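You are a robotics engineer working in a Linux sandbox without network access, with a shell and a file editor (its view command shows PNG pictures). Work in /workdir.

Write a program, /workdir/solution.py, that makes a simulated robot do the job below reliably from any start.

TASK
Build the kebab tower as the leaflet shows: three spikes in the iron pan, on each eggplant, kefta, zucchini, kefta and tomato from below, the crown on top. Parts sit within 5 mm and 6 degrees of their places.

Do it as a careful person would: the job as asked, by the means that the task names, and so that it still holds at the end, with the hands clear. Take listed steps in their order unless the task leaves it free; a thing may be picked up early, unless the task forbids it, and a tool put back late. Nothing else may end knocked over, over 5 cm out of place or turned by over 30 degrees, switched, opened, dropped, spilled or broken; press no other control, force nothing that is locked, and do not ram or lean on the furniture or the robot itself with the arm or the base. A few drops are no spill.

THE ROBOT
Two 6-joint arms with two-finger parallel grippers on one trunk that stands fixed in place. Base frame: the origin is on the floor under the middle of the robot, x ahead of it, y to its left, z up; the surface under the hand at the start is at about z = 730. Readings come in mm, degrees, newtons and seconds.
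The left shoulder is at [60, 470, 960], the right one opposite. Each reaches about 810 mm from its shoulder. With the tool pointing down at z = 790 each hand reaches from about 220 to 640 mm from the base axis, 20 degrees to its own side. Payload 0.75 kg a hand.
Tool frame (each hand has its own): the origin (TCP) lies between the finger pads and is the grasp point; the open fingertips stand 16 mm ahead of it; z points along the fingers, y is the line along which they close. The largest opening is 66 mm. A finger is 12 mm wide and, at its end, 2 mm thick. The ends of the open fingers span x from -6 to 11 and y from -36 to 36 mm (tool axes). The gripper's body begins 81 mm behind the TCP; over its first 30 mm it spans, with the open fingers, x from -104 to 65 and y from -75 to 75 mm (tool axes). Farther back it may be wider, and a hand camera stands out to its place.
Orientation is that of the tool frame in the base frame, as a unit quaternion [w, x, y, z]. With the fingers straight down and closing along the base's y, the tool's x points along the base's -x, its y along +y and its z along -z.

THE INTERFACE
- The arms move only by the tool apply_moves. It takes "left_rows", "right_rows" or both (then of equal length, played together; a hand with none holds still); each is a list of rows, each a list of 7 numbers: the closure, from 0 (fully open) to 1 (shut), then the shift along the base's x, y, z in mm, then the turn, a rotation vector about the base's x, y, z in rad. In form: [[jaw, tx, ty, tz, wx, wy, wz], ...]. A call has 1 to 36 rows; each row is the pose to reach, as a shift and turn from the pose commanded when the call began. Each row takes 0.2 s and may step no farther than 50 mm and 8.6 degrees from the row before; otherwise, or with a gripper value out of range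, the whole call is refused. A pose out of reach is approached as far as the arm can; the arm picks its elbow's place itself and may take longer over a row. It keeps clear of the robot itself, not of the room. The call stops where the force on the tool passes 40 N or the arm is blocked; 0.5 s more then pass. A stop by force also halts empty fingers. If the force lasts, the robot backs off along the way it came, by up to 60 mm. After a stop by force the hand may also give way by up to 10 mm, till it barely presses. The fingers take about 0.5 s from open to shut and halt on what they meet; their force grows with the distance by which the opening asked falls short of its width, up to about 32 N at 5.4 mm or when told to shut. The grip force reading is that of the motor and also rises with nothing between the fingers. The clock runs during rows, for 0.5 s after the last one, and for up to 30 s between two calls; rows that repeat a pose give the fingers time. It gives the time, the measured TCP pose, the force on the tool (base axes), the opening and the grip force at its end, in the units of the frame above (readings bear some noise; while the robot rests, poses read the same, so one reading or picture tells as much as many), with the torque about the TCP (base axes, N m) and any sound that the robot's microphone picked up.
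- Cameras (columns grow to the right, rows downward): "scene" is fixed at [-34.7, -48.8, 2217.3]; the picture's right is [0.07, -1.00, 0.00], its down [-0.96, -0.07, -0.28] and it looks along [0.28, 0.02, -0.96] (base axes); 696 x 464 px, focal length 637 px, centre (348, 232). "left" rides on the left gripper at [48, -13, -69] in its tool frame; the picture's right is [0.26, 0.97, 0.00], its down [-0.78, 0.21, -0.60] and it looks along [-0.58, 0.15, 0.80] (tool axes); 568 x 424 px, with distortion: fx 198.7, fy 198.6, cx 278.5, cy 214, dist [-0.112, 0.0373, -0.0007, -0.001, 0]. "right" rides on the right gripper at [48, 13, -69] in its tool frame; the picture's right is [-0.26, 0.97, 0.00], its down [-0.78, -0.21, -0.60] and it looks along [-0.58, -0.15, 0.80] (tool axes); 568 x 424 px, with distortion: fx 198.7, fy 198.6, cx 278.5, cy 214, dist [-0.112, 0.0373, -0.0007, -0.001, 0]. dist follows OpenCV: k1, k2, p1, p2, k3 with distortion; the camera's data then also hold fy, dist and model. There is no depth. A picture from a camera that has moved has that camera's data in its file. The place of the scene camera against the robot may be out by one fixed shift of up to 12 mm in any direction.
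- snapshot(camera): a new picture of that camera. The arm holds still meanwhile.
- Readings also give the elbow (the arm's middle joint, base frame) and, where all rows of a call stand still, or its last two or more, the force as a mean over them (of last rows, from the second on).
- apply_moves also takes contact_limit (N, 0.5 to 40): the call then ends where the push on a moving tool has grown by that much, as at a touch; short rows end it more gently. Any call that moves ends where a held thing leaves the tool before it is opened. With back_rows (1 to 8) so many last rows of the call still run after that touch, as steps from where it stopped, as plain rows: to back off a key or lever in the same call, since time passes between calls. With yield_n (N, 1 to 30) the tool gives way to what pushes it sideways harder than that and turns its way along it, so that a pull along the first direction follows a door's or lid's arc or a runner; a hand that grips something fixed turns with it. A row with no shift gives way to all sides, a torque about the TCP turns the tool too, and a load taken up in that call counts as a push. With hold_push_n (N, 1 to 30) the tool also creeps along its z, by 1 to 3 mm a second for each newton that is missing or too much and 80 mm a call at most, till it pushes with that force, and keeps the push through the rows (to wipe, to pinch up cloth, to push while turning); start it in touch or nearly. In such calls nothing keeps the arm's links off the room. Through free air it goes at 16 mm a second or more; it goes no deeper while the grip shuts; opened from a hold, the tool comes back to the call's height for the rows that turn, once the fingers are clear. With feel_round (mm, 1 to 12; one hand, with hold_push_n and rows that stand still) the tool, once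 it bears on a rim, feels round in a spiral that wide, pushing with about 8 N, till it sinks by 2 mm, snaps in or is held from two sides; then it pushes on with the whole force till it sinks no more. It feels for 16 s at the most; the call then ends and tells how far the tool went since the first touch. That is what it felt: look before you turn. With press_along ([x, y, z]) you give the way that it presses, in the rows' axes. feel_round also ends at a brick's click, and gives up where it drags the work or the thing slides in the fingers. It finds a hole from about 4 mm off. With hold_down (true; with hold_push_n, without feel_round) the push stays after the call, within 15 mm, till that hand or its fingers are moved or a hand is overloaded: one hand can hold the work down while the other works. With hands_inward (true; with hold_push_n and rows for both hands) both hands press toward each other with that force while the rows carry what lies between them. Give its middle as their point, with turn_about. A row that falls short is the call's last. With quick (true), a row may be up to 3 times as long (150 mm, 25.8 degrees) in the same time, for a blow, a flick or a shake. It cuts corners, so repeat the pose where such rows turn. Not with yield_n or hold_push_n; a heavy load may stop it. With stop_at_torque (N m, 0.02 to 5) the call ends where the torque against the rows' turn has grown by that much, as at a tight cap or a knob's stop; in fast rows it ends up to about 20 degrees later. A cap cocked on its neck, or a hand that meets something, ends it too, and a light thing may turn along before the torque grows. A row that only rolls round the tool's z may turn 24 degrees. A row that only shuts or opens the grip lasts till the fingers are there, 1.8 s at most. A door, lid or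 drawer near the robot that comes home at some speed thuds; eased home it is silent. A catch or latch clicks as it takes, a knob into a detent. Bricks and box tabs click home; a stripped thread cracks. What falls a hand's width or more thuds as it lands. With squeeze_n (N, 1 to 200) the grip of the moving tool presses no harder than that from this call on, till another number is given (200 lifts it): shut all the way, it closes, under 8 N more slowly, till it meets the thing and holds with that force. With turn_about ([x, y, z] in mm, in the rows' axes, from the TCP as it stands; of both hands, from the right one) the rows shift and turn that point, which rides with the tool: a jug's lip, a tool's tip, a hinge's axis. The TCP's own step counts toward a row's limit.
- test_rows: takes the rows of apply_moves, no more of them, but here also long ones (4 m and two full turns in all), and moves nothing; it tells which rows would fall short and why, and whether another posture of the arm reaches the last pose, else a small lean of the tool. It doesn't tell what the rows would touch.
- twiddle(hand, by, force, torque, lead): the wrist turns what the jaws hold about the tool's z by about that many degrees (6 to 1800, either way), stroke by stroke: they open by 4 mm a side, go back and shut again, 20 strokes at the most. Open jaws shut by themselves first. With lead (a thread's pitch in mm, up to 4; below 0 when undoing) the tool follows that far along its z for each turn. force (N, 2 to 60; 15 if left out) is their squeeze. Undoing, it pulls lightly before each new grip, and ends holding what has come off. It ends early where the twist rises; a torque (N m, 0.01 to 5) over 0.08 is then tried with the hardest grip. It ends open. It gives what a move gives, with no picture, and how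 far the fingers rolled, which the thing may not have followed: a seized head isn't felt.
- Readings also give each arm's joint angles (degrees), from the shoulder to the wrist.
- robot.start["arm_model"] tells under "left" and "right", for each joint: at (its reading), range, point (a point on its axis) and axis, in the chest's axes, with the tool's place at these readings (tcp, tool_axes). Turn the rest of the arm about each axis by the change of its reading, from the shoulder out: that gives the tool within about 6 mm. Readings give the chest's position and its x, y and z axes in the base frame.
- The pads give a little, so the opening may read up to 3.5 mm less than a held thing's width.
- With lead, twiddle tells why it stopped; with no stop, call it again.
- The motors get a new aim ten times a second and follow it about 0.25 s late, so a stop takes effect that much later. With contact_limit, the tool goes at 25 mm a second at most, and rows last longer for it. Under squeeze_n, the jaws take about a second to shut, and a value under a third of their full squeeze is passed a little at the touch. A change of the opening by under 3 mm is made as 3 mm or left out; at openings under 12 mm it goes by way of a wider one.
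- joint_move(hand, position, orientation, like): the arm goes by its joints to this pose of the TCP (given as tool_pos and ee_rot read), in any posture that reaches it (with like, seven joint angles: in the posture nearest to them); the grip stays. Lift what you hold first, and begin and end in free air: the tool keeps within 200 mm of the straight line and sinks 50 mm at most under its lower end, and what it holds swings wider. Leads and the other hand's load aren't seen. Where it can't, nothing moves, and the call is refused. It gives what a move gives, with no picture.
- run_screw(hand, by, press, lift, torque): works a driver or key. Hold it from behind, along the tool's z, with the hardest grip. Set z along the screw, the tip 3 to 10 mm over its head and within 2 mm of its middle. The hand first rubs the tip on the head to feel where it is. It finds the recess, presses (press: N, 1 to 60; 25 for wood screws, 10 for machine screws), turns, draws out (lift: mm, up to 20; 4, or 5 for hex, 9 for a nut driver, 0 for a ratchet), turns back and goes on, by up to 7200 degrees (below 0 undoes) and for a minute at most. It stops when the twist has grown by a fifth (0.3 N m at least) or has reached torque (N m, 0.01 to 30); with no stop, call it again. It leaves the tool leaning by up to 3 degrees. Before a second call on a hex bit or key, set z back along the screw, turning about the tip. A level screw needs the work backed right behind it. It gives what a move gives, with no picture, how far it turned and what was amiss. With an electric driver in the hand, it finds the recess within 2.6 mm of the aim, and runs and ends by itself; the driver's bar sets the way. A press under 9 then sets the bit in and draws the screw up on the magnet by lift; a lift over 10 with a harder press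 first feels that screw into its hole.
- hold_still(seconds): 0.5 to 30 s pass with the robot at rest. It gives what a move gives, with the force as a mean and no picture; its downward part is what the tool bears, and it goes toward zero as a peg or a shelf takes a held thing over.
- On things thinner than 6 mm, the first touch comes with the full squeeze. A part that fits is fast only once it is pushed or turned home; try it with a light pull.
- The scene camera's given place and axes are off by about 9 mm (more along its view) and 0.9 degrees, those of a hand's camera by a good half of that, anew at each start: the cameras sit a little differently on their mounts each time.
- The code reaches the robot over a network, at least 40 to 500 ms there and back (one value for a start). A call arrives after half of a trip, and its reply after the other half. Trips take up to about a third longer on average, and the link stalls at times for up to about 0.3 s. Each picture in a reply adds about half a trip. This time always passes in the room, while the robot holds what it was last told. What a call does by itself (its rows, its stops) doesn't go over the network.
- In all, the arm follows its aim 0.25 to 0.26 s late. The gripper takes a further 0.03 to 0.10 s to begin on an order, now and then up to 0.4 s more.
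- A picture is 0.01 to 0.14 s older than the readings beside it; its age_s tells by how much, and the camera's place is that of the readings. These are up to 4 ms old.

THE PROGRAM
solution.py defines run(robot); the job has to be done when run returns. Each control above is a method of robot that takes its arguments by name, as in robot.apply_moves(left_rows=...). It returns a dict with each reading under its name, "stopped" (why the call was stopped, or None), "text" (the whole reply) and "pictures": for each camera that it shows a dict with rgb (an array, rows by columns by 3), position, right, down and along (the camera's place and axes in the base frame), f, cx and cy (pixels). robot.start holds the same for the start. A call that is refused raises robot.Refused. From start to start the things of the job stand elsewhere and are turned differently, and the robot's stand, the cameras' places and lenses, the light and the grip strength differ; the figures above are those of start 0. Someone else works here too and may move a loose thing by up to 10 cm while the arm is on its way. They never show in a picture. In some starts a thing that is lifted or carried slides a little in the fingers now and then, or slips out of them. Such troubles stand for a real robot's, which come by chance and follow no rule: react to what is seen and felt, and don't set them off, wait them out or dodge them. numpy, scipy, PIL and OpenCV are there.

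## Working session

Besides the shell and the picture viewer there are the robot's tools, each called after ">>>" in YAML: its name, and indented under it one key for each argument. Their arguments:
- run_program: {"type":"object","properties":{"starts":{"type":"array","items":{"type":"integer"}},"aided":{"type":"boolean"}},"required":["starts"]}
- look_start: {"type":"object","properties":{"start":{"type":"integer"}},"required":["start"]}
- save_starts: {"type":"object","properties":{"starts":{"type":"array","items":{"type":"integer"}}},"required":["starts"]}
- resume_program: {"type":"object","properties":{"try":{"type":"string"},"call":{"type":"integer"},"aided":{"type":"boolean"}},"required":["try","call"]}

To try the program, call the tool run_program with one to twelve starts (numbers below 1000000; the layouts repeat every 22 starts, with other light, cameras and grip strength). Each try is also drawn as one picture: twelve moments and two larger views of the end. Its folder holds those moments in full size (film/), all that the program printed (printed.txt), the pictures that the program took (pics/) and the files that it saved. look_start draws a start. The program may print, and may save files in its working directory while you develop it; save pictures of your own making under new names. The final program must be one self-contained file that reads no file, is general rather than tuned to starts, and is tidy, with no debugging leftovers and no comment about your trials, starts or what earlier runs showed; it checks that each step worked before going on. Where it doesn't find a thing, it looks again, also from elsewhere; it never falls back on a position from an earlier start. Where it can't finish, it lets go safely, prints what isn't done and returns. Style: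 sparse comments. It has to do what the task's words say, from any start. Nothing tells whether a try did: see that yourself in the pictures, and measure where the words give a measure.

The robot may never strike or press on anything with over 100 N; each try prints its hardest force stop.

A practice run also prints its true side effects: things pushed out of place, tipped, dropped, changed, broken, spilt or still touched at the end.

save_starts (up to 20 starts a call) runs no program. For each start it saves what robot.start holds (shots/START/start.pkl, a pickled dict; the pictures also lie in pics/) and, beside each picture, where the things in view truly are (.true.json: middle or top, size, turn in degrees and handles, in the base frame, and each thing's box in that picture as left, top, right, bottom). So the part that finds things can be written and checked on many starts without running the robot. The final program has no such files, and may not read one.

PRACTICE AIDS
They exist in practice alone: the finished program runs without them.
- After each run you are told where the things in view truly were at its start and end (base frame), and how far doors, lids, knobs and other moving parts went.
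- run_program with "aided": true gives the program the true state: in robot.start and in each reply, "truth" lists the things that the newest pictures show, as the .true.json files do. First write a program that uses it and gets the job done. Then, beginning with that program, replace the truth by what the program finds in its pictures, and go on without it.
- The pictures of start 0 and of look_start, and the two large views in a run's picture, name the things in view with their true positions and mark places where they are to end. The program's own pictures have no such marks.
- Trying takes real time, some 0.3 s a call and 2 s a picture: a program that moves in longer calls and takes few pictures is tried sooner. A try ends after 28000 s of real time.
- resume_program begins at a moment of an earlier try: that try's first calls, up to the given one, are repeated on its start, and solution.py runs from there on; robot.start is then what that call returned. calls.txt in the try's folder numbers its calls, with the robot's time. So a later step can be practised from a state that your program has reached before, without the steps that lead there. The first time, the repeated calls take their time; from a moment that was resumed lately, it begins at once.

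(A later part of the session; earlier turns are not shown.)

```bash
cd /workdir && cat src/d_find.py
```

```text
# ---------------------------------------------------------------- finding things on the table

AREA = (np.arange(215, 800, 2.0), np.arange(-660, 520, 2.0))
MAP = grid(*AREA).reshape(len(AREA[0]), len(AREA[1]), 2)


class Plan:
    """A view laid flat on a level plane, in colours relative to the table's wood."""

    def __init__(self, view, height):
        self.X = np.dstack([MAP, np.full(MAP.shape[:2], TABLE + height)])
        coarse = self.X[::2, ::2].reshape(-1, 3)
        seen = view.clear(coarse) & (unit(view.C - coarse)[:, 2] > 0.35)
        self.seen = np.kron(seen.reshape(self.X[::2, ::2].shape[:2]), np.ones((2, 2)))[:MAP.shape[0], :MAP.shape[1]]
        self.seen = self.seen.astype(np.float32)
        self.red, self.yellow, self.light = cv2.split(sample(view.tint, view.project(self.X)) - wood(view))

    def like(self, red, yellow, red_spread, yellow_spread):
        return np.exp(-((self.red - red) / red_spread) ** 2 - ((self.yellow - yellow) / yellow_spread) ** 2)

    def grey(self):
        return self.like(-0.18, -0.28, 0.16, 0.17)

    def mean(self, values, inner, outer):
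        reach = span(outer, 2)
        r = np.hypot(*np.meshgrid(reach, reach))
        kernel = ((r >= inner) & (r <= outer)).astype(np.float32)
        share = cv2.filter2D(self.seen, -1, kernel / kernel.sum())
        return cv2.filter2D((values * self.seen).astype(np.float32), -1, kernel / kernel.sum()) / (share + 0.1) * 1.1

    def peaks(self, score, least, apart):
        top = (score == ndimage.maximum_filter(score, int(apart) | 1)) & (score > least) & (self.seen > 0)
        return self.X[top][np.argsort(-score[top])]


def wood(view):
    X = grid(np.arange(250, 800, 8), np.arange(-600, 600, 8), [TABLE])
    tints = sample(view.tint, view.project(X[view.sees(X)]))
    woody = (tints[:, 0] > 0.08) & (tints[:, 0] < 0.36) & (tints[:, 1] > 0.22) & (tints[:, 1] < 0.55) & (tints[:, 2] > 3.5)
    return np.median(tints[woody], 0) if woody.sum() > 60 else np.array([0.21, 0.33, 4.6], np.float32)


def colours(view, body, others=()):
    """The tints of the visible face of a convex body, relative to wood."""
    X = body.at(body.solids[0].points)
    X = np.vstack([body.p + (X - body.p) * k for k in (0.35, 0.6, 0.85)])
    X = X[view.clear(X, others)]
    return sample(view.tint, view.project(X)) - wood(view) if len(X) else np.zeros((0, 3))


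def food_kind(view, body, others=()):
    tints = colours(view, body, others)
    if len(tints) < 20:
        return None
    red, yellow = np.median(tints[:, :2], 0)
    green = np.mean(tints[:, 1] - tints[:, 0]) / 2
    if red > 0.17 and green > -0.36:
        return "kefta" if green < -0.1 and red < 0.55 and yellow > -0.3 else "eggplant" if yellow < -0.3 else None
    if red > 0.17:
        return "tomato" if yellow > -0.3 else "eggplant"
    return "zucchini" if green > 0.075 else "eggplant"


def food_marks(view):
    plan = Plan(view, 14)
    skin = plan.light < -0.3
    marks = {
        "eggplant": np.maximum(plan.like(-0.14, -0.07, 0.07, 0.12), skin * plan.like(0.1, -0.55, 0.22, 0.2)),
        "zucchini": np.maximum(plan.like(-0.23, 0.0, 0.08, 0.14), (plan.red < -0.28) * (plan.yellow > -0.15)),
        "kefta": plan.like(0.33, -0.1, 0.17, 0.14),
        "tomato": np.clip((plan.red - 0.4) / 0.2, 0, 1) * (plan.yellow > -0.3),
    }
    found = []
    for kind, mark in marks.items():
        radius = FOOD[kind][0]
        score = plan.mean(mark, 0, 0.85 * radius) - plan.mean(mark, 1.5 * radius, 2 * radius)
        found += [(kind, X) for X in plan.peaks(score, 0.25, 21)[:12]]
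    return found


def fit_food(views, food, reach, others=(), thorough=True):
    """Fits food that lies flat, leans on something or stands on its rim, and scores the fit."""
    radius, half = FOOD[food.kind]
    leans = [UP] + [spin(a) @ [0.28, 0, 0.96] for a in range(0, 360, 60)]
    rims = [spin(a) @ [1, 0, 0] for a in range(0, 180, 30)]
    sight, fits = views[0].C - food.p, []
    for axes in ([food.axis], leans, rims)[:3 if thorough else 1]:
        for axis in axes:
            rise = (radius - half) * (int(abs(axis[2]) < 0.5) - int(food.lean > 60))
            fresh = Body(food.kind, food.p + sight * rise / max(sight[2], 0.4 * norm(sight)), leaning(axis))
            seek(views, fresh, slides(reach, reach / 7), others)
            refine(views, [(fresh, doubt(5, 3, 7, 7))], others, [(view, doubt(1, 1, 0.2, 0.2)) for view in views[1:]])
            fresh.R = leaning(fresh.axis * np.copysign(1, fresh.axis @ (food.axis if fresh.lean > 60 else UP)))
            fresh.score = agreement(views, fresh, others)
            fits.append((fresh.score - 0.04 * (fresh.lean > 30) - 0.02 * (len(fits) > 0), fresh))
        if max(score for score, _ in fits) > 0.86:
            break
    return max(fits, key=lambda fit: fit[0])[1]


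def find_food(view, near=None, known=(), thorough=True):
    fits = []
    for kind, X in food_marks(view):
        if (near is None or gap(X, near) < 140) and all(gap(X, body.p) > 20 for body in known):
            food = fit_food([view], Body(kind, X), 10, known, False)
            if food_kind(view, food, known) == kind:
                fits.append(fit_food([view], food, 10, known) if thorough and 0.25 < food.score < 0.86 else food)
    found = []
    for food in sorted(fits, key=lambda food: -food.score):
        if food.score > 0.55 and food_kind(view, food, known) == food.kind and all(gap(food.p, other.p) > 30 for other in found):
            found.append(food)
    return found


def slides(half, step):
    return grid(span(half, step), span(half, step), [0], [0], [0], [0])


def agreement(views, body, others=()):
    """The mean support in the better half of the views that show the body."""
    scores = sorted(filter(None, (support(view, body, others) for view in views)))
    return np.mean(scores[len(scores) // 2:]) if scores else 0.0


def nearest(views, point, count=4):
    return sorted((v for v in views if v.clear(point[None])[0]), key=lambda v: norm(v.C - point))[:count]


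def blobs(views, height, mark, inner, outer, least):
    """Places where the views agree on a round patch with a different surround."""
    total, count = 0, 0.3
    for view in views:
        plan = Plan(view, height)
        close = plan.seen * np.minimum(1, (300 / norm(plan.X - view.C, axis=-1)) ** 4)
        total, count = total + close * (plan.mean(mark(plan), 0, inner) - plan.mean(mark(plan), *outer)), count + close
    plan.seen = count - 0.3
    return plan.peaks(total / count, least, inner * 1.5)


def find_pan(views, least=0.6):
    fits = []
    for X in blobs(views, 20, lambda plan: plan.grey() * (plan.light < -0.15), 85, (104, 124), 0.2)[:3]:
        pan, seeing = Body("pan", X - 20 * UP, solids=SHAPES["pan"][:1]), nearest(views, X)
        seek(seeing, pan, slides(21, 1.5))
        refine(seeing, [(pan, doubt(10, 2, 2, 0))])
        fits.append((agreement(seeing, pan), pan))
    score, pan = max(fits, key=lambda fit: fit[0], default=(0, None))
    return pan if score > least else None


def turn_pan(views, pan):
    """Turns the pan so that its sockets lie on the dark holes in the views."""
    yaws, score = np.arange(0, 120, 0.5), 0
    holes = about(2, np.radians(yaws))[:, None] @ (CORNERS + (SOCKET - 1.5) * UP)[..., None]
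    rim = np.array([spin(a) @ [7, 0, 1.5] for a in range(0, 360, 30)])
    for view in views:
        here = Body("pan", pan.p, solids=SHAPES["pan"][:1])
        refine([view], [(here, doubt(4, 2, 0.5, 0))])
        X = here.p + holes[..., 0]
        dip = np.percentile(sample(view.tint, view.project(X[..., None, :] + rim))[..., 2], 25, axis=-1)
        dip -= sample(view.tint, view.project(X))[..., 2]
        score = score + (np.clip(dip, -0.1, 0.5) * view.clear(X.reshape(-1, 3)).reshape(dip.shape)).sum(1)
    return Body("pan", [*pan.p[:2], TABLE], spin(yaws[np.argmax(ndimage.gaussian_filter1d(score, 2, mode="wrap"))]))


def find_spikes(views, others=()):
    """Spikes that stand in the rack."""
    found = []
    for X in blobs(views, COLLAR + 4, Plan.grey, 10, (15, 22), 0.12)[:12]:
        spike = Body("spike", X - COLLAR * UP, solids=SHAPES["spike"][:3])
        seeing = nearest(views, X, 3)
        seek(seeing, spike, slides(7, 0.7), others)
        refine(seeing, [(spike, doubt(5, 1, 1, 0))], others, [(v, doubt(1, 1, 0.3, 0.3)) for v in seeing[1:]], (3, 2, 2))
        rod = Body("spike", spike.p, spike.R, SHAPES["spike"][:1])
        spike.score = agreement(seeing, rod, others)
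        if spike.score > 0.5 and all(gap(spike.p, other.p) > 30 for other in found):
            found.append(spike)
    return sorted(found, key=lambda spike: -spike.score)[:3]


def thin_lines(view):
    """0..1 for each pixel: how much it looks like a thin piece of steel."""
    tint = view.tint - wood(view)
    coded = np.clip(tint * [150, 150, 50] + 128, 0, 255).astype(np.uint8)
    contrast = norm(coded.astype(np.float32) - cv2.medianBlur(coded, 15), axis=-1)
    return (np.minimum(contrast / 18, 1) * np.exp(-((tint[..., 0] + 0.18) / 0.2) ** 2 - ((tint[..., 1] + 0.28) / 0.22) ** 2)).astype(np.float32)


def find_fallen_spike(views, where, others=()):
    """A spike that lies on the table or leans on something low."""
    heights, total, count = np.arange(4, 41, 6), 0, 0.3
    for view in views:
        plan, marks = Plan(view, 0), thin_lines(view)
        close = plan.seen * np.minimum(1, (350 / norm(plan.X - view.C, axis=-1)) ** 4)
        total, count = total + close * np.array([sample(marks, view.project(plan.X + h * UP)) for h in heights]), count + close
    volume, cells, lines = (total / count * where).astype(np.float32), np.arange(-30, 31), []
    for yaw in range(0, 180, 3):
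        way, kernel = spin(yaw)[:, 0], np.zeros((61, 61), np.float32)
        kernel[tuple(np.round(30 + np.outer(way[:2], cells)).astype(int))] = 1
        score = cv2.filter2D(volume.max(0), -1, kernel / kernel.sum())
        lines.append((score.max(), np.array(np.unravel_index(score.argmax(), score.shape)), way))
    fits = []
    for _, cell, way in sorted(lines, key=lambda line: -line[0])[:8]:
        def strength(ends):
            return ndimage.map_coordinates(volume, np.c_[np.linspace(*ends, 61), cell + np.outer(cells, way[:2])].T, order=1).sum()

        ends = np.interp(max(grid(*[np.arange(0, 6.1, 0.5)] * 2), key=strength), range(len(heights)), heights)
        middle, way = np.r_[MAP[tuple(cell)], TABLE + ends.mean()], unit(120 * way + (ends[1] - ends[0]) * UP)
        seeing = nearest(views, middle, 4)
        for axis in (way, -way):
            spike = Body("spike", middle - 95 * axis, leaning(axis))
            steps = grid(span(45, 1.5), span(3, 1.5), span(3, 1.5)) @ [axis, np.cross(UP, axis), UP]
            seek(seeing, spike, np.c_[steps, 0 * steps], others)
            refine(seeing, [(spike, doubt(4, 3, 3, 3))], others, [(v, doubt(1, 1, 0.2, 0.2)) for v in map(copy, seeing[1:])], (3, 2, 2))
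            spike.score = min(agreement(seeing, Body("spike", spike.p, spike.R, part), others) for part in (spike.solids[:1], spike.solids[1:]))
            fits.append(spike)
    note("fallen", [(round(l[0], 2), MAP[tuple(l[1])], round(bearing(l[2]))) for l in sorted(lines, key=lambda line: -line[0])[:8:2]], np.array([f.score for f in fits]))  # dev
    return max((spike for spike in fits if spike.score > 0.45), key=lambda spike: spike.score, default=None)


def find_crown(views):
    fits = []
    for X in blobs(views, KNOB - 4, lambda plan: plan.grey() * (plan.light < -0.4), 12, (22, 34), 0.12)[:6]:
        seeing = nearest(views, X, 3)
        for yaw in range(0, 120, 10):
            crown = Body("crown", [*X[:2], TABLE], spin(yaw))
            fits.append((seek(seeing, crown, slides(12, 2)), crown, seeing))
    fits = sorted(fits, key=lambda fit: -fit[0])[:3]
    for _, crown, seeing in fits:
        refine(seeing, [(crown, doubt(5, 1.5, 1, 8))])
        crown.score = agreement(seeing, crown)
    return max((crown for _, crown, _ in fits if crown.score > 0.5), key=lambda crown: crown.score, default=None)


def find_fixtures(views, pan):
    """Maps of the ground's height, with the boards and the other kit, and of the distance to the leaflet and the wall."""
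    plans = [Plan(view, BOARD) for view in views]
    weights = [plan.seen * np.minimum(1, (300 / norm(plan.X - view.C, axis=-1)) ** 4) for plan, view in zip(plans, views)]

    def patch(mark, where, least):
        share = sum(w * mark(plan) for w, plan in zip(weights, plans)) / (sum(weights) + 0.02)
        joined = cv2.morphologyEx((share > least).astype(np.uint8), cv2.MORPH_CLOSE, np.ones((7, 7), np.uint8))
        patches, count = ndimage.label(ndimage.binary_opening(joined & where, iterations=3))
        largest = (patches == np.bincount(patches.ravel(), minlength=2)[1:].argmax() + 1).astype(np.uint8)
        return cv2.findNonZero(largest) if count else np.zeros((1, 1, 2), np.int32)

    (x, y), boards = np.moveaxis(MAP, -1, 0), np.zeros(MAP.shape[:2], np.uint8)
    tall = (y < -650).astype(np.uint8)
    behind = (x > max(pan.p[0] + 100, 630)) & (np.abs(y - pan.p[1]) < 330)
    cv2.fillConvexPoly(tall, cv2.convexHull(patch(lambda p: p.yellow < -0.17, behind, 0.8)), 1)
    for mark in (lambda p: (p.red < -0.08) & (np.abs(p.yellow + 0.35) < 0.15) & (p.light > -0.1), lambda p: (p.red < -0.3) & (p.yellow < -0.52)):
        corners = cv2.boxPoints(cv2.minAreaRect(patch(mark, (x < 660) & (tall == 0), 0.5)))
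        cv2.fillConvexPoly(boards, corners.round().astype(int), 1)
    kit = y > y[boards > 0].max(initial=pan.p[1] + 340) + 90
    return TABLE + np.where(kit, 30, BOARD * ndimage.maximum_filter(boards, 5)), 2 * ndimage.distance_transform_edt(tall == 0)


def on_map(values, X):
    cell = np.clip(((X[..., :2] - MAP[0, 0]) / 2).round().astype(int), 0, np.array(MAP.shape[:2]) - 1)
    return values[cell[..., 0], cell[..., 1]]
```

```bash
cd /workdir && cat src/e_arm.py src/f_calib.py
```

```text
# ---------------------------------------------------------------- arms

SHOULDERS = {"left": np.array([60.0, 470, 960]), "right": np.array([60.0, -470, 960])}
UPPER_ARM, FOREARM, HAND = np.array([59.55, 0, 300]), 300.0, 199.7
LOWEST, HIGHEST = np.radians([[-120, -70, 22, -160, 10, -168], [120, 69.2, 163, 160, 115, 168]])
WIDEST = 66.0


class Trouble(Exception):
    pass


def about(axis, angle):
    i, j = (axis + 1) % 3, (axis + 2) % 3
    R = np.zeros(np.shape(angle) + (3, 3))
    R[..., axis, axis] = 1
    R[..., i, i] = R[..., j, j] = np.cos(angle)
    R[..., j, i], R[..., i, j] = np.sin(angle), -np.sin(angle)
    return R


def facing(azimuth, tilt):
    """Tool axes for fingers that lean from straight down toward the azimuth, with the camera below them."""
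    return about(2, np.radians(azimuth)) @ about(1, np.radians(180 - np.asarray(tilt)))


def links(side, q):
    upper = about(2, q[..., 0]) @ about(1, q[..., 1])
    lower = upper @ about(1, q[..., 2])
    R = lower @ about(2, q[..., 3]) @ about(1, q[..., 4]) @ about(2, q[..., 5])
    elbow = SHOULDERS[side] + upper @ UPPER_ARM
    wrist = elbow + FOREARM * lower[..., 2]
    return pose(wrist + HAND * R[..., 2], R), wrist, elbow


def joints(side, T):
    d = T[..., :3, 3] - HAND * T[..., :3, 2] - SHOULDERS[side]
    upper, kink = norm(UPPER_ARM), np.arctan2(UPPER_ARM[0], UPPER_ARM[2])
    bend = np.arccos(np.clip(((d * d).sum(-1) - upper ** 2 - FOREARM ** 2) / (2 * upper * FOREARM), -1, 1))
    q1, q3 = np.arctan2(d[..., 1], d[..., 0]), bend + kink
    q2 = np.arctan2(norm(d[..., :2], axis=-1), d[..., 2]) - np.arctan2(FOREARM * np.sin(bend), upper + FOREARM * np.cos(bend)) - kink
    W = about(1, -q2 - q3) @ about(2, -q1) @ T[..., :3, :3]
    q4, q6 = np.arctan2(W[..., 1, 2], W[..., 0, 2]), np.arctan2(W[..., 2, 1], -W[..., 2, 0])
    return np.stack([q1, q2, q3, q4, np.arccos(np.clip(W[..., 2, 2], -1, 1)), q6], -1)


def eased(steps):
    return (1 - np.cos(np.linspace(0, np.pi, steps + 1)[1:])) / 2


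class Arm:
    """Poses here are true ones: readings corrected by the errors that the cameras reveal."""

    def __init__(self, robot, side):
        self.robot, self.side = robot, side
        self.offsets, self.tool = np.zeros(6), np.eye(4)
        self.closure, self.load, self.hold, self.origin = 0.0, None, None, None
        self.read(robot.start)
        self.mount = inv(self.pose) @ View(robot.start["pictures"][side]).pose
        self.command, self.synced = self.q - self.give(self.q)[0], False

    def read(self, reply):
        w, x, y, z = reply[self.side + "_ee_rot"]
        self.q = joints(self.side, pose(reply[self.side + "_tool_pos"], Rotation.from_quat([x, y, z, w]).as_matrix()))
        self.width, self.angles = reply[self.side + "_grip_width"], reply[self.side + "_joint angles"]
        self.reply = reply  # dev
        if self.load:
            self.load.pose = self.pose @ self.hold

    @property
    def pose(self):
        return self.place(self.q)

    def place(self, q):
        return links(self.side, q + self.offsets)[0] @ self.tool

    def solve(self, T):
        return joints(self.side, T @ inv(self.tool)) - self.offsets

    def look(self):
        view = View(self.robot.snapshot(camera=self.side)["pictures"][self.side])
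        view.arm, view.q, view.width = self, self.q, self.width
        view.number = count()  # dev
        return self.set_up(view)

    def set_up(self, view):
        T = self.place(view.q)
        view.pose, view.screens = T @ self.mount, [Body("hand", T[:3, 3], T[:3, :3], finger_bulk(view.width), 1.5)]
        return view

    def give(self, q):
        """How far the soft joints sag under the arm's weight, and how far friction makes them trail."""
        T, wrist, elbow = links(self.side, q)
        outward, forearm = about(2, q[..., 0])[..., 0], unit(wrist - elbow)
        a, b, c = (((far - near) * outward).sum(-1) / 300 for near, far in ((SHOULDERS[self.side], elbow), (elbow, wrist), (wrist, T[..., :3, 3])))
        weight, none = np.cross(T[..., :3, 2], -UP), 0 * a
        sag = np.stack([none, 0.15 + 0.99 * a + 0.42 * b + 0.09 * c, 0.51 * b + 0.33 * c - 0.06, 0.38 * (weight * forearm).sum(-1),
                        0.23 * (weight * unit(np.cross(forearm, T[..., :3, 2]))).sum(-1), none], -1)
        return np.radians(sag), np.radians([0.11, 0.16, 0.32, 0.12, 0.18, 0.15] + np.abs(sag) * [0, 0.57, 0.14, 0, 0, 0])

    def sync(self):
        """Gives the arm an absolute aim, since rows count from an aim that no reading tells."""
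        self.command = self.q - self.give(self.q)[0]
        T = links(self.side, self.command)[0]
        x, y, z, w = Rotation.from_matrix(T[:3, :3]).as_quat()
        with suppress(self.robot.Refused):
            self.read(self.robot.joint_move(hand=self.side, position=T[:3, 3].tolist(), orientation=[w, x, y, z], like=list(self.angles)))
            self.synced = True

    def play(self, path):
        """Runs through joint positions, leading each joint by its sag and friction."""
        for part in np.array_split(path, -(-len(path) // 35)):
            ways, (sag, friction) = np.diff([self.q, *part], axis=0), self.give(part)
            commands = part - sag + friction * np.sign(ways) * (np.abs(ways) > 2e-5)
            T, origin = links(self.side, np.vstack([commands, commands[-1]]))[0], links(self.side, self.command)[0]
            rows = np.c_[np.full(len(T), self.closure), T[:, :3, 3] - origin[:3, 3], turn_of(T[:, :3, :3] @ origin[:3, :3].T)]
            reply = self.robot.apply_moves(**{self.side + "_rows": rows.tolist()})
            self.read(reply)
            trace("play", side=self.side, q=self.q, goal=part[-1], command=commands[-1], way=ways[-3:].sum(0), total=ways.sum(0), text=reply["text"], load=self.load and self.load.kind)  # dev
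            self.command = commands[-1]
            off = norm(self.pose[:3, 3] - self.place(part[-1])[:3, 3])
            if reply["stopped"] or off > 25 or "out of reach" in reply["text"]:
                note("STOPPED", self.side, reply["stopped"], off, [l for l in reply["text"].splitlines() if not l.startswith(("time", "left_", "right_", "chest"))])  # dev
                self.command, self.synced = self.q - self.give(self.q)[0], False
            if reply["stopped"] or off > 25:
                raise Trouble(f"the {self.side} arm stopped short ({reply['stopped']})")

    def sweep(self, start, goal):
        """Joint positions for a smooth move that is straight in the joints."""
        T = self.place(np.linspace(start, goal, 12))
        length = norm(np.diff(T[:, :3, 3], axis=0), axis=1).max() * 11
        turn = norm(turn_of(T[1:, :3, :3] @ T[:-1, :3, :3].transpose(0, 2, 1)), axis=1).max() * 11
        steps = int(max(length / 25, np.degrees(turn) / 4.5, np.degrees(np.abs(goal - start).max()) / 6)) + 2
        return start + np.outer(eased(steps), goal - start)

    def line(self, start, goal, pace):
        """Joint positions for a smooth move that is straight in space."""
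        shift, turn = goal[:3, 3] - start[:3, 3], turn_of(goal[:3, :3] @ start[:3, :3].T)
        share = eased(int(max(norm(shift) / pace, np.degrees(norm(turn)) / 2.5)) + 2)[:, None]
        return self.solve(pose(start[:3, 3] + share * shift, rot(share * turn) @ start[:3, :3]))

    def glide(self, *goals, pace=12):
        if not self.synced:
            self.sync()
        self.play(np.vstack([self.line(start, goal, pace) for start, goal in zip([self.pose, *goals], goals)]))

    def poise(self, goal, beyond=None):
        """Comes down to a near pose with a run-up that makes the big joints slide, and goes on straight beyond it."""
        if not self.synced:
            self.sync()
        end = self.solve(goal)
        start = end - np.radians([0, 0.8, 0.8, 0, 0, 0])
        onward = [] if beyond is None else [self.line(goal, beyond, 4)]
        self.play(np.vstack([self.sweep(self.q, start), start + np.outer(eased(4), end - start), *onward]))

    def grips(self, kind):
        return max(2, GRIP_WIDTH[kind] - 5) < self.width < GRIP_WIDTH[kind] + 2

    def set_jaws(self, opening):
        """The jaws go to this opening with the next move."""
        self.closure = float(np.clip(1 - opening / WIDEST, 0, 1))

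    def grip(self, opening, squeeze=200):
        self.set_jaws(opening)
        rows = [[self.closure, 0, 0, 0, 0, 0, 0]] * (5 if opening == 0 else 2)
        self.read(self.robot.apply_moves(**{self.side + "_rows": rows}, squeeze_n=squeeze))
# ---------------------------------------------------------------- calibration

USUAL_ERRORS = np.array([0, 0, 0, 0, 0, 0, -0.8, -0.3, -1.9, 0, -0.46, 0])
ERROR_SPREAD = np.array([1.5, 1, 1, 3, 1.2, 2.5, 1, 1, 1, 0.3, 0.3, 0.3])


def fit_mount(arm, views):
    """Places the camera on the hand by the fingers that it sees."""
    for view in views:
        view.pose, view.screens = arm.mount, []
    fingers = Body("fingers", np.zeros(3), solids=finger_edges(views[0].width))
    seek(views[::2], fingers, grid(span(18, 1.5), span(12, 1), span(22, 2), [0], [0], [0]))
    refine(views, [(fingers, doubt(5, 5, 0.3, 0.3))])
    arm.mount = inv(fingers.pose) @ arm.mount


def calibrate(arms, views):
    """Fits the arms' errors so that all views agree on where things lie."""
    def apply(x):
        for arm, errors in zip(arms, USUAL_ERRORS + ERROR_SPREAD * x[:24].reshape(2, 12)):
            arm.offsets, arm.tool = np.radians(errors[:6]), pose(errors[6:9], rot(np.radians(errors[9:])))
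        return np.array([view.arm.place(view.q) @ view.arm.mount for view in views])

    def ground(x):
        T = apply(x)[seen_in]
        way = (T[:, :3, :3] @ rays[..., None])[..., 0]
        return T[:, :3, 3] + way * ((level - T[:, 2, 3]) / np.minimum(way[:, 2], -0.1))[:, None]

    def misses(x):
        T, marks = apply(x)[seen_in], x[24:].reshape(-1, 3)
        off = unit(((marks[label] - T[:, :3, 3])[:, None] @ T[:, :3, :3])[:, 0]) - rays
        return np.r_[350 * off[label >= 0].ravel(), x[:24], (marks[:, 2] - level[first]) / np.where(kinds[first] == "pan", 1, 4)]

    x = np.zeros(24)
    for spreads in ((45, 30, 20, 12, 8), (8,)):
        apply(x)
        sightings = []
        for k, view in enumerate(views):
            pan = find_pan([view.arm.set_up(view)])
            sightings += [(k, food.kind, food.p, FOOD[food.kind][1] + 3) for food in find_food(view, thorough=False)]
            sightings += [(k, "pan", pan.at([0, 0, 20]), 20)] if pan else []
        if len(sightings) < 20:
            raise Trouble("the cameras show too little of the table")
        seen_in, kinds, places, level = map(np.array, zip(*sightings))
        rays, level = np.array([unit((p - views[k].C) @ views[k].R) for k, p in zip(seen_in, places)]), level + TABLE
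        far = np.array([max(1, norm(p - views[k].C) / 300) ** 2 for k, p in zip(seen_in, places)])
        i, j = np.nonzero((kinds[:, None] == kinds) & (seen_in[:, None] < seen_in))
        for spread in np.repeat(spreads, 2):
            scale = np.hypot(far[i], far[j])[:, None] * spread
            X = ground(x)
            weight = np.exp(-((X[i] - X[j]) ** 2).sum(1, keepdims=True) / np.minimum(scale, 50) ** 2) / scale
            x = least_squares(lambda x: np.r_[(weight * np.subtract(*ground(x)[[i, j]])).ravel() * 3, x], x[:24], max_nfev=6).x
        X, label, first = ground(x), np.full(len(kinds), -1), []
        for k in np.argsort(far):
            group = (label < 0) & (kinds == kinds[k]) & (norm(X - X[k], axis=1) < np.minimum(10 + 8 * far, 35))
            if label[k] < 0 and group.sum() > 1:
                label[group] = len(first)
                first.append(k)
        fit = least_squares(misses, np.r_[x, X[first].ravel()], loss="soft_l1", max_nfev=25)
        x = fit.x[:24]
        note("calibration", len(sightings), "sightings", (label >= 0).sum(), "used", len(first), "marks", np.median(np.abs(fit.fun[:-24 - len(first)])))  # dev
    apply(x)
    for view in views:
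        view.arm.set_up(view)
    note("errors", USUAL_ERRORS + ERROR_SPREAD * x.reshape(2, 12))  # dev
```

```bash
cd /workdir && cat src/g_plan.py
```

```text
# ---------------------------------------------------------------- planning

FINGER_BALLS = np.array([(2.5, 1, 14.5, 2), (8.5, 1, 14.5, 2), (1, 3.5, 5, 4), (8, 4, 5, 4), (-2, 7, -8, 6), (9, 7, -8, 6),
                         (-6, 11, -22, 8), (10, 11, -22, 8), (-12, 16, -42, 12), (13, 16, -42, 12), (-10, 17, -64, 13), (10, 17, -64, 13)])
PALM_BALLS = np.vstack([grid([-11, 9], span(60, 20), [-87], [17]), grid([-88, -62], [-10, 10], [-112], [22]),
                        [(36, 0, -84, 15), (-35, 0, -122, 30), (0, 0, -130, 42), (0, 0, -170, 40), (0, 0, -200, 42)]])
PAD = np.array([3.0, 0, 8])
AZIMUTHS, TILTS = np.arange(0, 360, 6), np.arange(-10, 71, 5)
TURNS = facing(AZIMUTHS[:, None], TILTS)
GRIP_HEIGHT = {"spike": 85.0, "crown": 28.0}
HOVER = {"spike": 105.0}
STAND = (186.0, 833.0)  # front and top of the space that the robot keeps free round its own stand
NEVER = 1e4


def raised(T, heights):
    return pose(np.multiply.outer(heights, UP)).reshape(np.shape(heights) + (1,) * (T.ndim - 2) + (4, 4)) @ T


def balls(arm, Q, opening, load=None):
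    """Centres and radii of balls that cover the hand, its load and the forearm."""
    fingers = FINGER_BALLS + [0, opening / 2, 0, 0]
    local = np.vstack([fingers, fingers * [1, -1, 1, 1], PALM_BALLS, [*arm.mount[:3, 3] - 6 * arm.mount[:3, 2], 14]])
    if load:
        points = np.vstack([solid.points[::7] for solid in load.solids if solid.facing is None])
        local = np.vstack([local, np.c_[points @ arm.hold[:3, :3].T + arm.hold[:3, 3], np.full(len(points), 3)]])
    T, (_, wrist, elbow) = arm.place(Q), links(arm.side, Q + arm.offsets)
    forearm = wrist[..., None, :] + np.linspace(0.2, 1, 5)[:, None] * (elbow - wrist)[..., None, :]
    X = np.concatenate([local[:, :3] @ np.swapaxes(T[..., :3, :3], -1, -2) + T[..., None, :3, 3], forearm], -2)
    return X, np.r_[local[:, 3], np.full(5, 40)]


def strain(Q):
    room = np.degrees(np.minimum(Q - LOWEST, HIGHEST - Q))
    cost = (np.exp(-np.abs(room) / 8) * [3, 4, 4, 3, 6, 3]).sum(-1) + 1.2 * (Q[..., 3] ** 2 + Q[..., 5] ** 2)
    return np.where(room.min(-1) < 0, NEVER, cost + 40 * np.exp(-np.abs(room[..., 2]) / 9) + 12 * np.exp(-np.abs(room).min(-1) / 2))


def crowding(clearance):
    return np.where(clearance < 2, NEVER, 40 * np.exp(-np.maximum(clearance, 0) / 5))


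class Scene:
    """What stands on the table, and where the hands can go."""

    def __init__(self):
        self.ground, self.wall = np.full(MAP.shape[:2], TABLE), np.full(MAP.shape[:2], 1e3)
        self.loose, self.pan, self.stacks, self.tried = [], None, [[], [], [], []], []
        self.columns, self.rack = [Body("column", shoulder) for shoulder in SHOULDERS.values()], []

    @property
    def tower(self):
        return sum(self.stacks, [])

    @property
    def bodies(self):
        return [*self.loose, *self.tower, *filter(None, [self.pan])]

    @property
    def obstacles(self):
        sockets = [Body("socket", self.pan.at(corner)) for corner in CORNERS] if self.pan else []
        return self.bodies + self.columns + self.rack + sockets

    def clearance(self, arm, Q, opening, skip=(), load=None, beside=None):
        X, r = balls(arm, Q, opening, load)
        room = np.minimum(X[..., 2] - on_map(self.ground, X) + 12 * (r < 7), on_map(self.wall, X))
        room = np.minimum(room, np.maximum(490 - X[..., 1], X[..., 2] - TABLE - np.clip(X[..., 1] - 490, 40, 160)))
        room = np.minimum(room, np.hypot(np.maximum(X[..., 0] - STAND[0], 0), np.maximum(X[..., 2] - STAND[1], 0)))
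        for body in self.obstacles:
            if body not in skip and body is not load:
                near = (np.abs(X[..., 0] - body.p[0]) < 190) & (np.abs(X[..., 1] - body.p[1]) < 190)
                room[near] = np.minimum(room[near], body.distance(X[near]))
        if beside:
            for centre, radius in zip(*beside):
                room = np.minimum(room, np.sqrt(((X - centre) ** 2).sum(-1)) - radius - 8)
        return (room - r).min(-1)

    def rate(self, arm, T, opening, skip=(), beside=None, margin=0):
        """The cost of each pose of the hand."""
        Q = arm.solve(T)
        cost = strain(Q)
        able = cost < NEVER
        cost[able] += crowding(self.clearance(arm, Q[able], opening, skip, beside=beside) - margin)
        return cost

    def grasps(self, body, turns=TURNS, grounded=True):
        """Poses of the hand on a body, and how far each lies above the best grip so as to clear the ground."""
        R, far = body.R @ turns, min(gap(body.p, shoulder) for shoulder in SHOULDERS.values())
        p = body.at(UP * GRIP_HEIGHT.get(body.kind, 0)) - R @ (PAD + UP * np.clip((far - 705) / 4, 0, 6))
        reach = GRIP_WIDTH[body.kind] / 2
        tips = p[..., None, :] + grid([-1, 11], [-reach - 9, -reach, reach, reach + 9], [16]) @ np.swapaxes(R, -1, -2)
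        rise = np.maximum(on_map(self.ground, tips) + 2.5 - tips[..., 2], 0).max(-1) * grounded
        return pose(p + rise[..., None] * UP, R), rise

    def rate_pick(self, arm, body, skip=()):
        T, rise = self.grasps(body)
        cost = self.rate(arm, raised(T, HOVER.get(body.kind, 50) * np.array([0, 0.5, 1])), GRIP_WIDTH[body.kind] + 14, [body, *skip])
        tried = sum(30 * np.exp(-((T[..., :3, :3] - R) ** 2).sum((-1, -2)) / 0.3) for p, R in self.tried if gap(p, body.p) < 25)
        return cost.max(0) + np.where(rise > 12, NEVER, 0.08 * rise ** 2) + tried

    def rate_fit(self, arm, T, seat):
        """The cost of lowering a part to its seat with these poses of the hand, and the height at which to let go."""
        heights = np.linspace(seat.above, min(seat.slack, 5), 2 + int(seat.above / 13))
        cost = self.rate(arm, raised(T, heights), GRIP_WIDTH[seat.kind] + 10)
        fall = np.where(heights <= seat.slack, 0.15 * heights + 0.5 * np.maximum(heights - 66, 0), NEVER)
        cost = np.maximum.accumulate(cost) + fall.reshape((-1,) + (1,) * (T.ndim - 2))
        return cost.min(0), heights[cost.argmin(0)]

    def rate_jobs(self, arms, bodies, seats, skip=()):
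        """The cost of taking each body to each seat, by arm, body, seat and the hand's turn on the body."""
        def rate_seat(arm, seat):
            copies = symmetry(seat.kind)
            cost = self.rate_fit(arm, self.grasps(seat, grounded=seat.ground)[0], seat)[0]
            return np.tile(cost.reshape(copies, -1, len(TILTS)).min(0), (copies, 1))

        picks = np.array([[self.rate_pick(arm, body, skip) for body in bodies] for arm in arms])
        fits = np.array([[rate_seat(arm, seat) for seat in seats] for arm in arms])
        return picks[:, :, None] + fits[:, None] + 0.012 * (TILTS - 35) ** 2

    def spots(self, kind, centre, count):
        """Free and level places to lay a part on, within reach of both arms where possible."""
        radius, bottom = BULK[kind][0][:2]
        X = grid(np.arange(340, 660, 20), np.arange(-500, 421, 20), [TABLE + 15])
        levels = on_map(self.ground, X[:, None] + grid(*[span(radius + 8, radius + 8)] * 2, [0]))
        room = np.min([body.distance(X) for body in self.obstacles] + [on_map(self.wall, X), norm(X - self.pan.p, axis=1) - 96], 0) - radius
        merit = np.where((np.ptp(levels, axis=1) == 0) & (room > 14), np.minimum(room, 45) - norm((X - centre)[:, :2], axis=1) / 8, -NEVER)
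        found = []
        while len(found) < count and merit.max() > -NEVER:
            best = merit.argmax()
            found.append(Seat(kind, [*X[best, :2], levels[best, 0] - bottom], np.eye(3), 40, ground=True))
            merit[norm(X - X[best], axis=1) < 50] = -NEVER
        return found

    def route(self, arm, goal, beside):
        """Joint positions to pass on the way to a pose."""
        def leg(a, b):
            if (a.tobytes(), b.tobytes()) not in known:
                length = norm(arm.place(a)[:3, 3] - arm.place(b)[:3, 3]) + 60 * norm(a - b)
                room = self.clearance(arm, np.linspace(a, b, 2 + int(length / 12)), arm.width, load=arm.load, beside=beside)
                known[a.tobytes(), b.tobytes()] = length / 10 + (8 * np.exp(-np.maximum(room, 0) / 7) + NEVER * (room < least)).sum()
            return known[a.tobytes(), b.tobytes()]

        def around(q, shifts):
            return [q] + [near for near in arm.solve(pose(shifts) @ arm.place(q)) if strain(near) < NEVER and leg(q, near) < NEVER]

        end, known = arm.solve(goal), {}
        least = min(7, self.clearance(arm, np.array([arm.q, end]), arm.width, load=arm.load, beside=beside).min() - 2)
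        upward, aside = grid([0], [0], [35, 80, 130, 190, 250]), grid([-90, -40, 0], [-80, 0, 80], [15, 70, 150])
        for shifts, middle in ((upward, []), (aside, []), (aside, [arm.solve(raised(rest_pose(arm), 60))])):
            routes = [[arm.q, a, *middle, b, end] for a in around(arm.q, shifts) for b in around(end, shifts)]
            costs = [sum(map(leg, route, route[1:])) for route in routes]
            if min(costs) < NEVER:
                return routes[np.argmin(costs)]

    def lookout(self, arm, point, worker, path, skip):
        """A pose from which the arm's camera sees a point from the side of the working hand."""
        beside = [np.concatenate(part) for part in zip(*(balls(worker, q, WIDEST) for q in path))]
        R, distance = TURNS[:, ::2, None], np.array([180, 220, 270, 340])
        ray = R @ (arm.mount[:3, :3] @ unit(np.array([0, -0.18, 1])))
        eye = point - distance[:, None] * ray
        T = pose(eye - R @ arm.mount[:3, 3], R)
        cost = self.rate(arm, T, WIDEST, beside=beside, margin=12) + 0.04 * distance
        own = point - (worker.place(path[0]) @ worker.mount)[:3, 3]
        cost = cost + 30 * (unit(ray[..., :2]) @ unit(own[:2])) ** 2 + 25 * (ray[..., 2] + 0.5) ** 2
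        sight = point - np.arange(30, 170, 10)[:, None] * ray[..., None, :]
        for body in self.bodies:
            if body not in skip and body is not worker.load:
                cost = cost + 6 * np.exp(-np.maximum(body.distance(sight).min(-1), 0) / 12)
        if cost.min() >= NEVER:
            raise Trouble("the other hand has no place to watch from")
        return T[np.unravel_index(cost.argmin(), cost.shape)]


class Seat(Body):
    """Where a part is to end: it is lined up so far above, and may be let go at most slack above."""

    def __init__(self, kind, p, R, above, slack=0.0, ground=False):
        super().__init__(kind, p, R)
        self.above, self.slack, self.ground = above, slack, ground


def symmetry(kind):
    return 3 if kind == "crown" else len(AZIMUTHS)


def outlook(arm, x, y, z, turn, tilt):
    side = np.sign(SHOULDERS[arm.side][1])
    p = np.array([x, side * y, z], float)
    return pose(p, facing(bearing(p - SHOULDERS[arm.side]) + side * turn, tilt))


def rest_pose(arm):
    return outlook(arm, 330, 380, 980, 0, 0)
```

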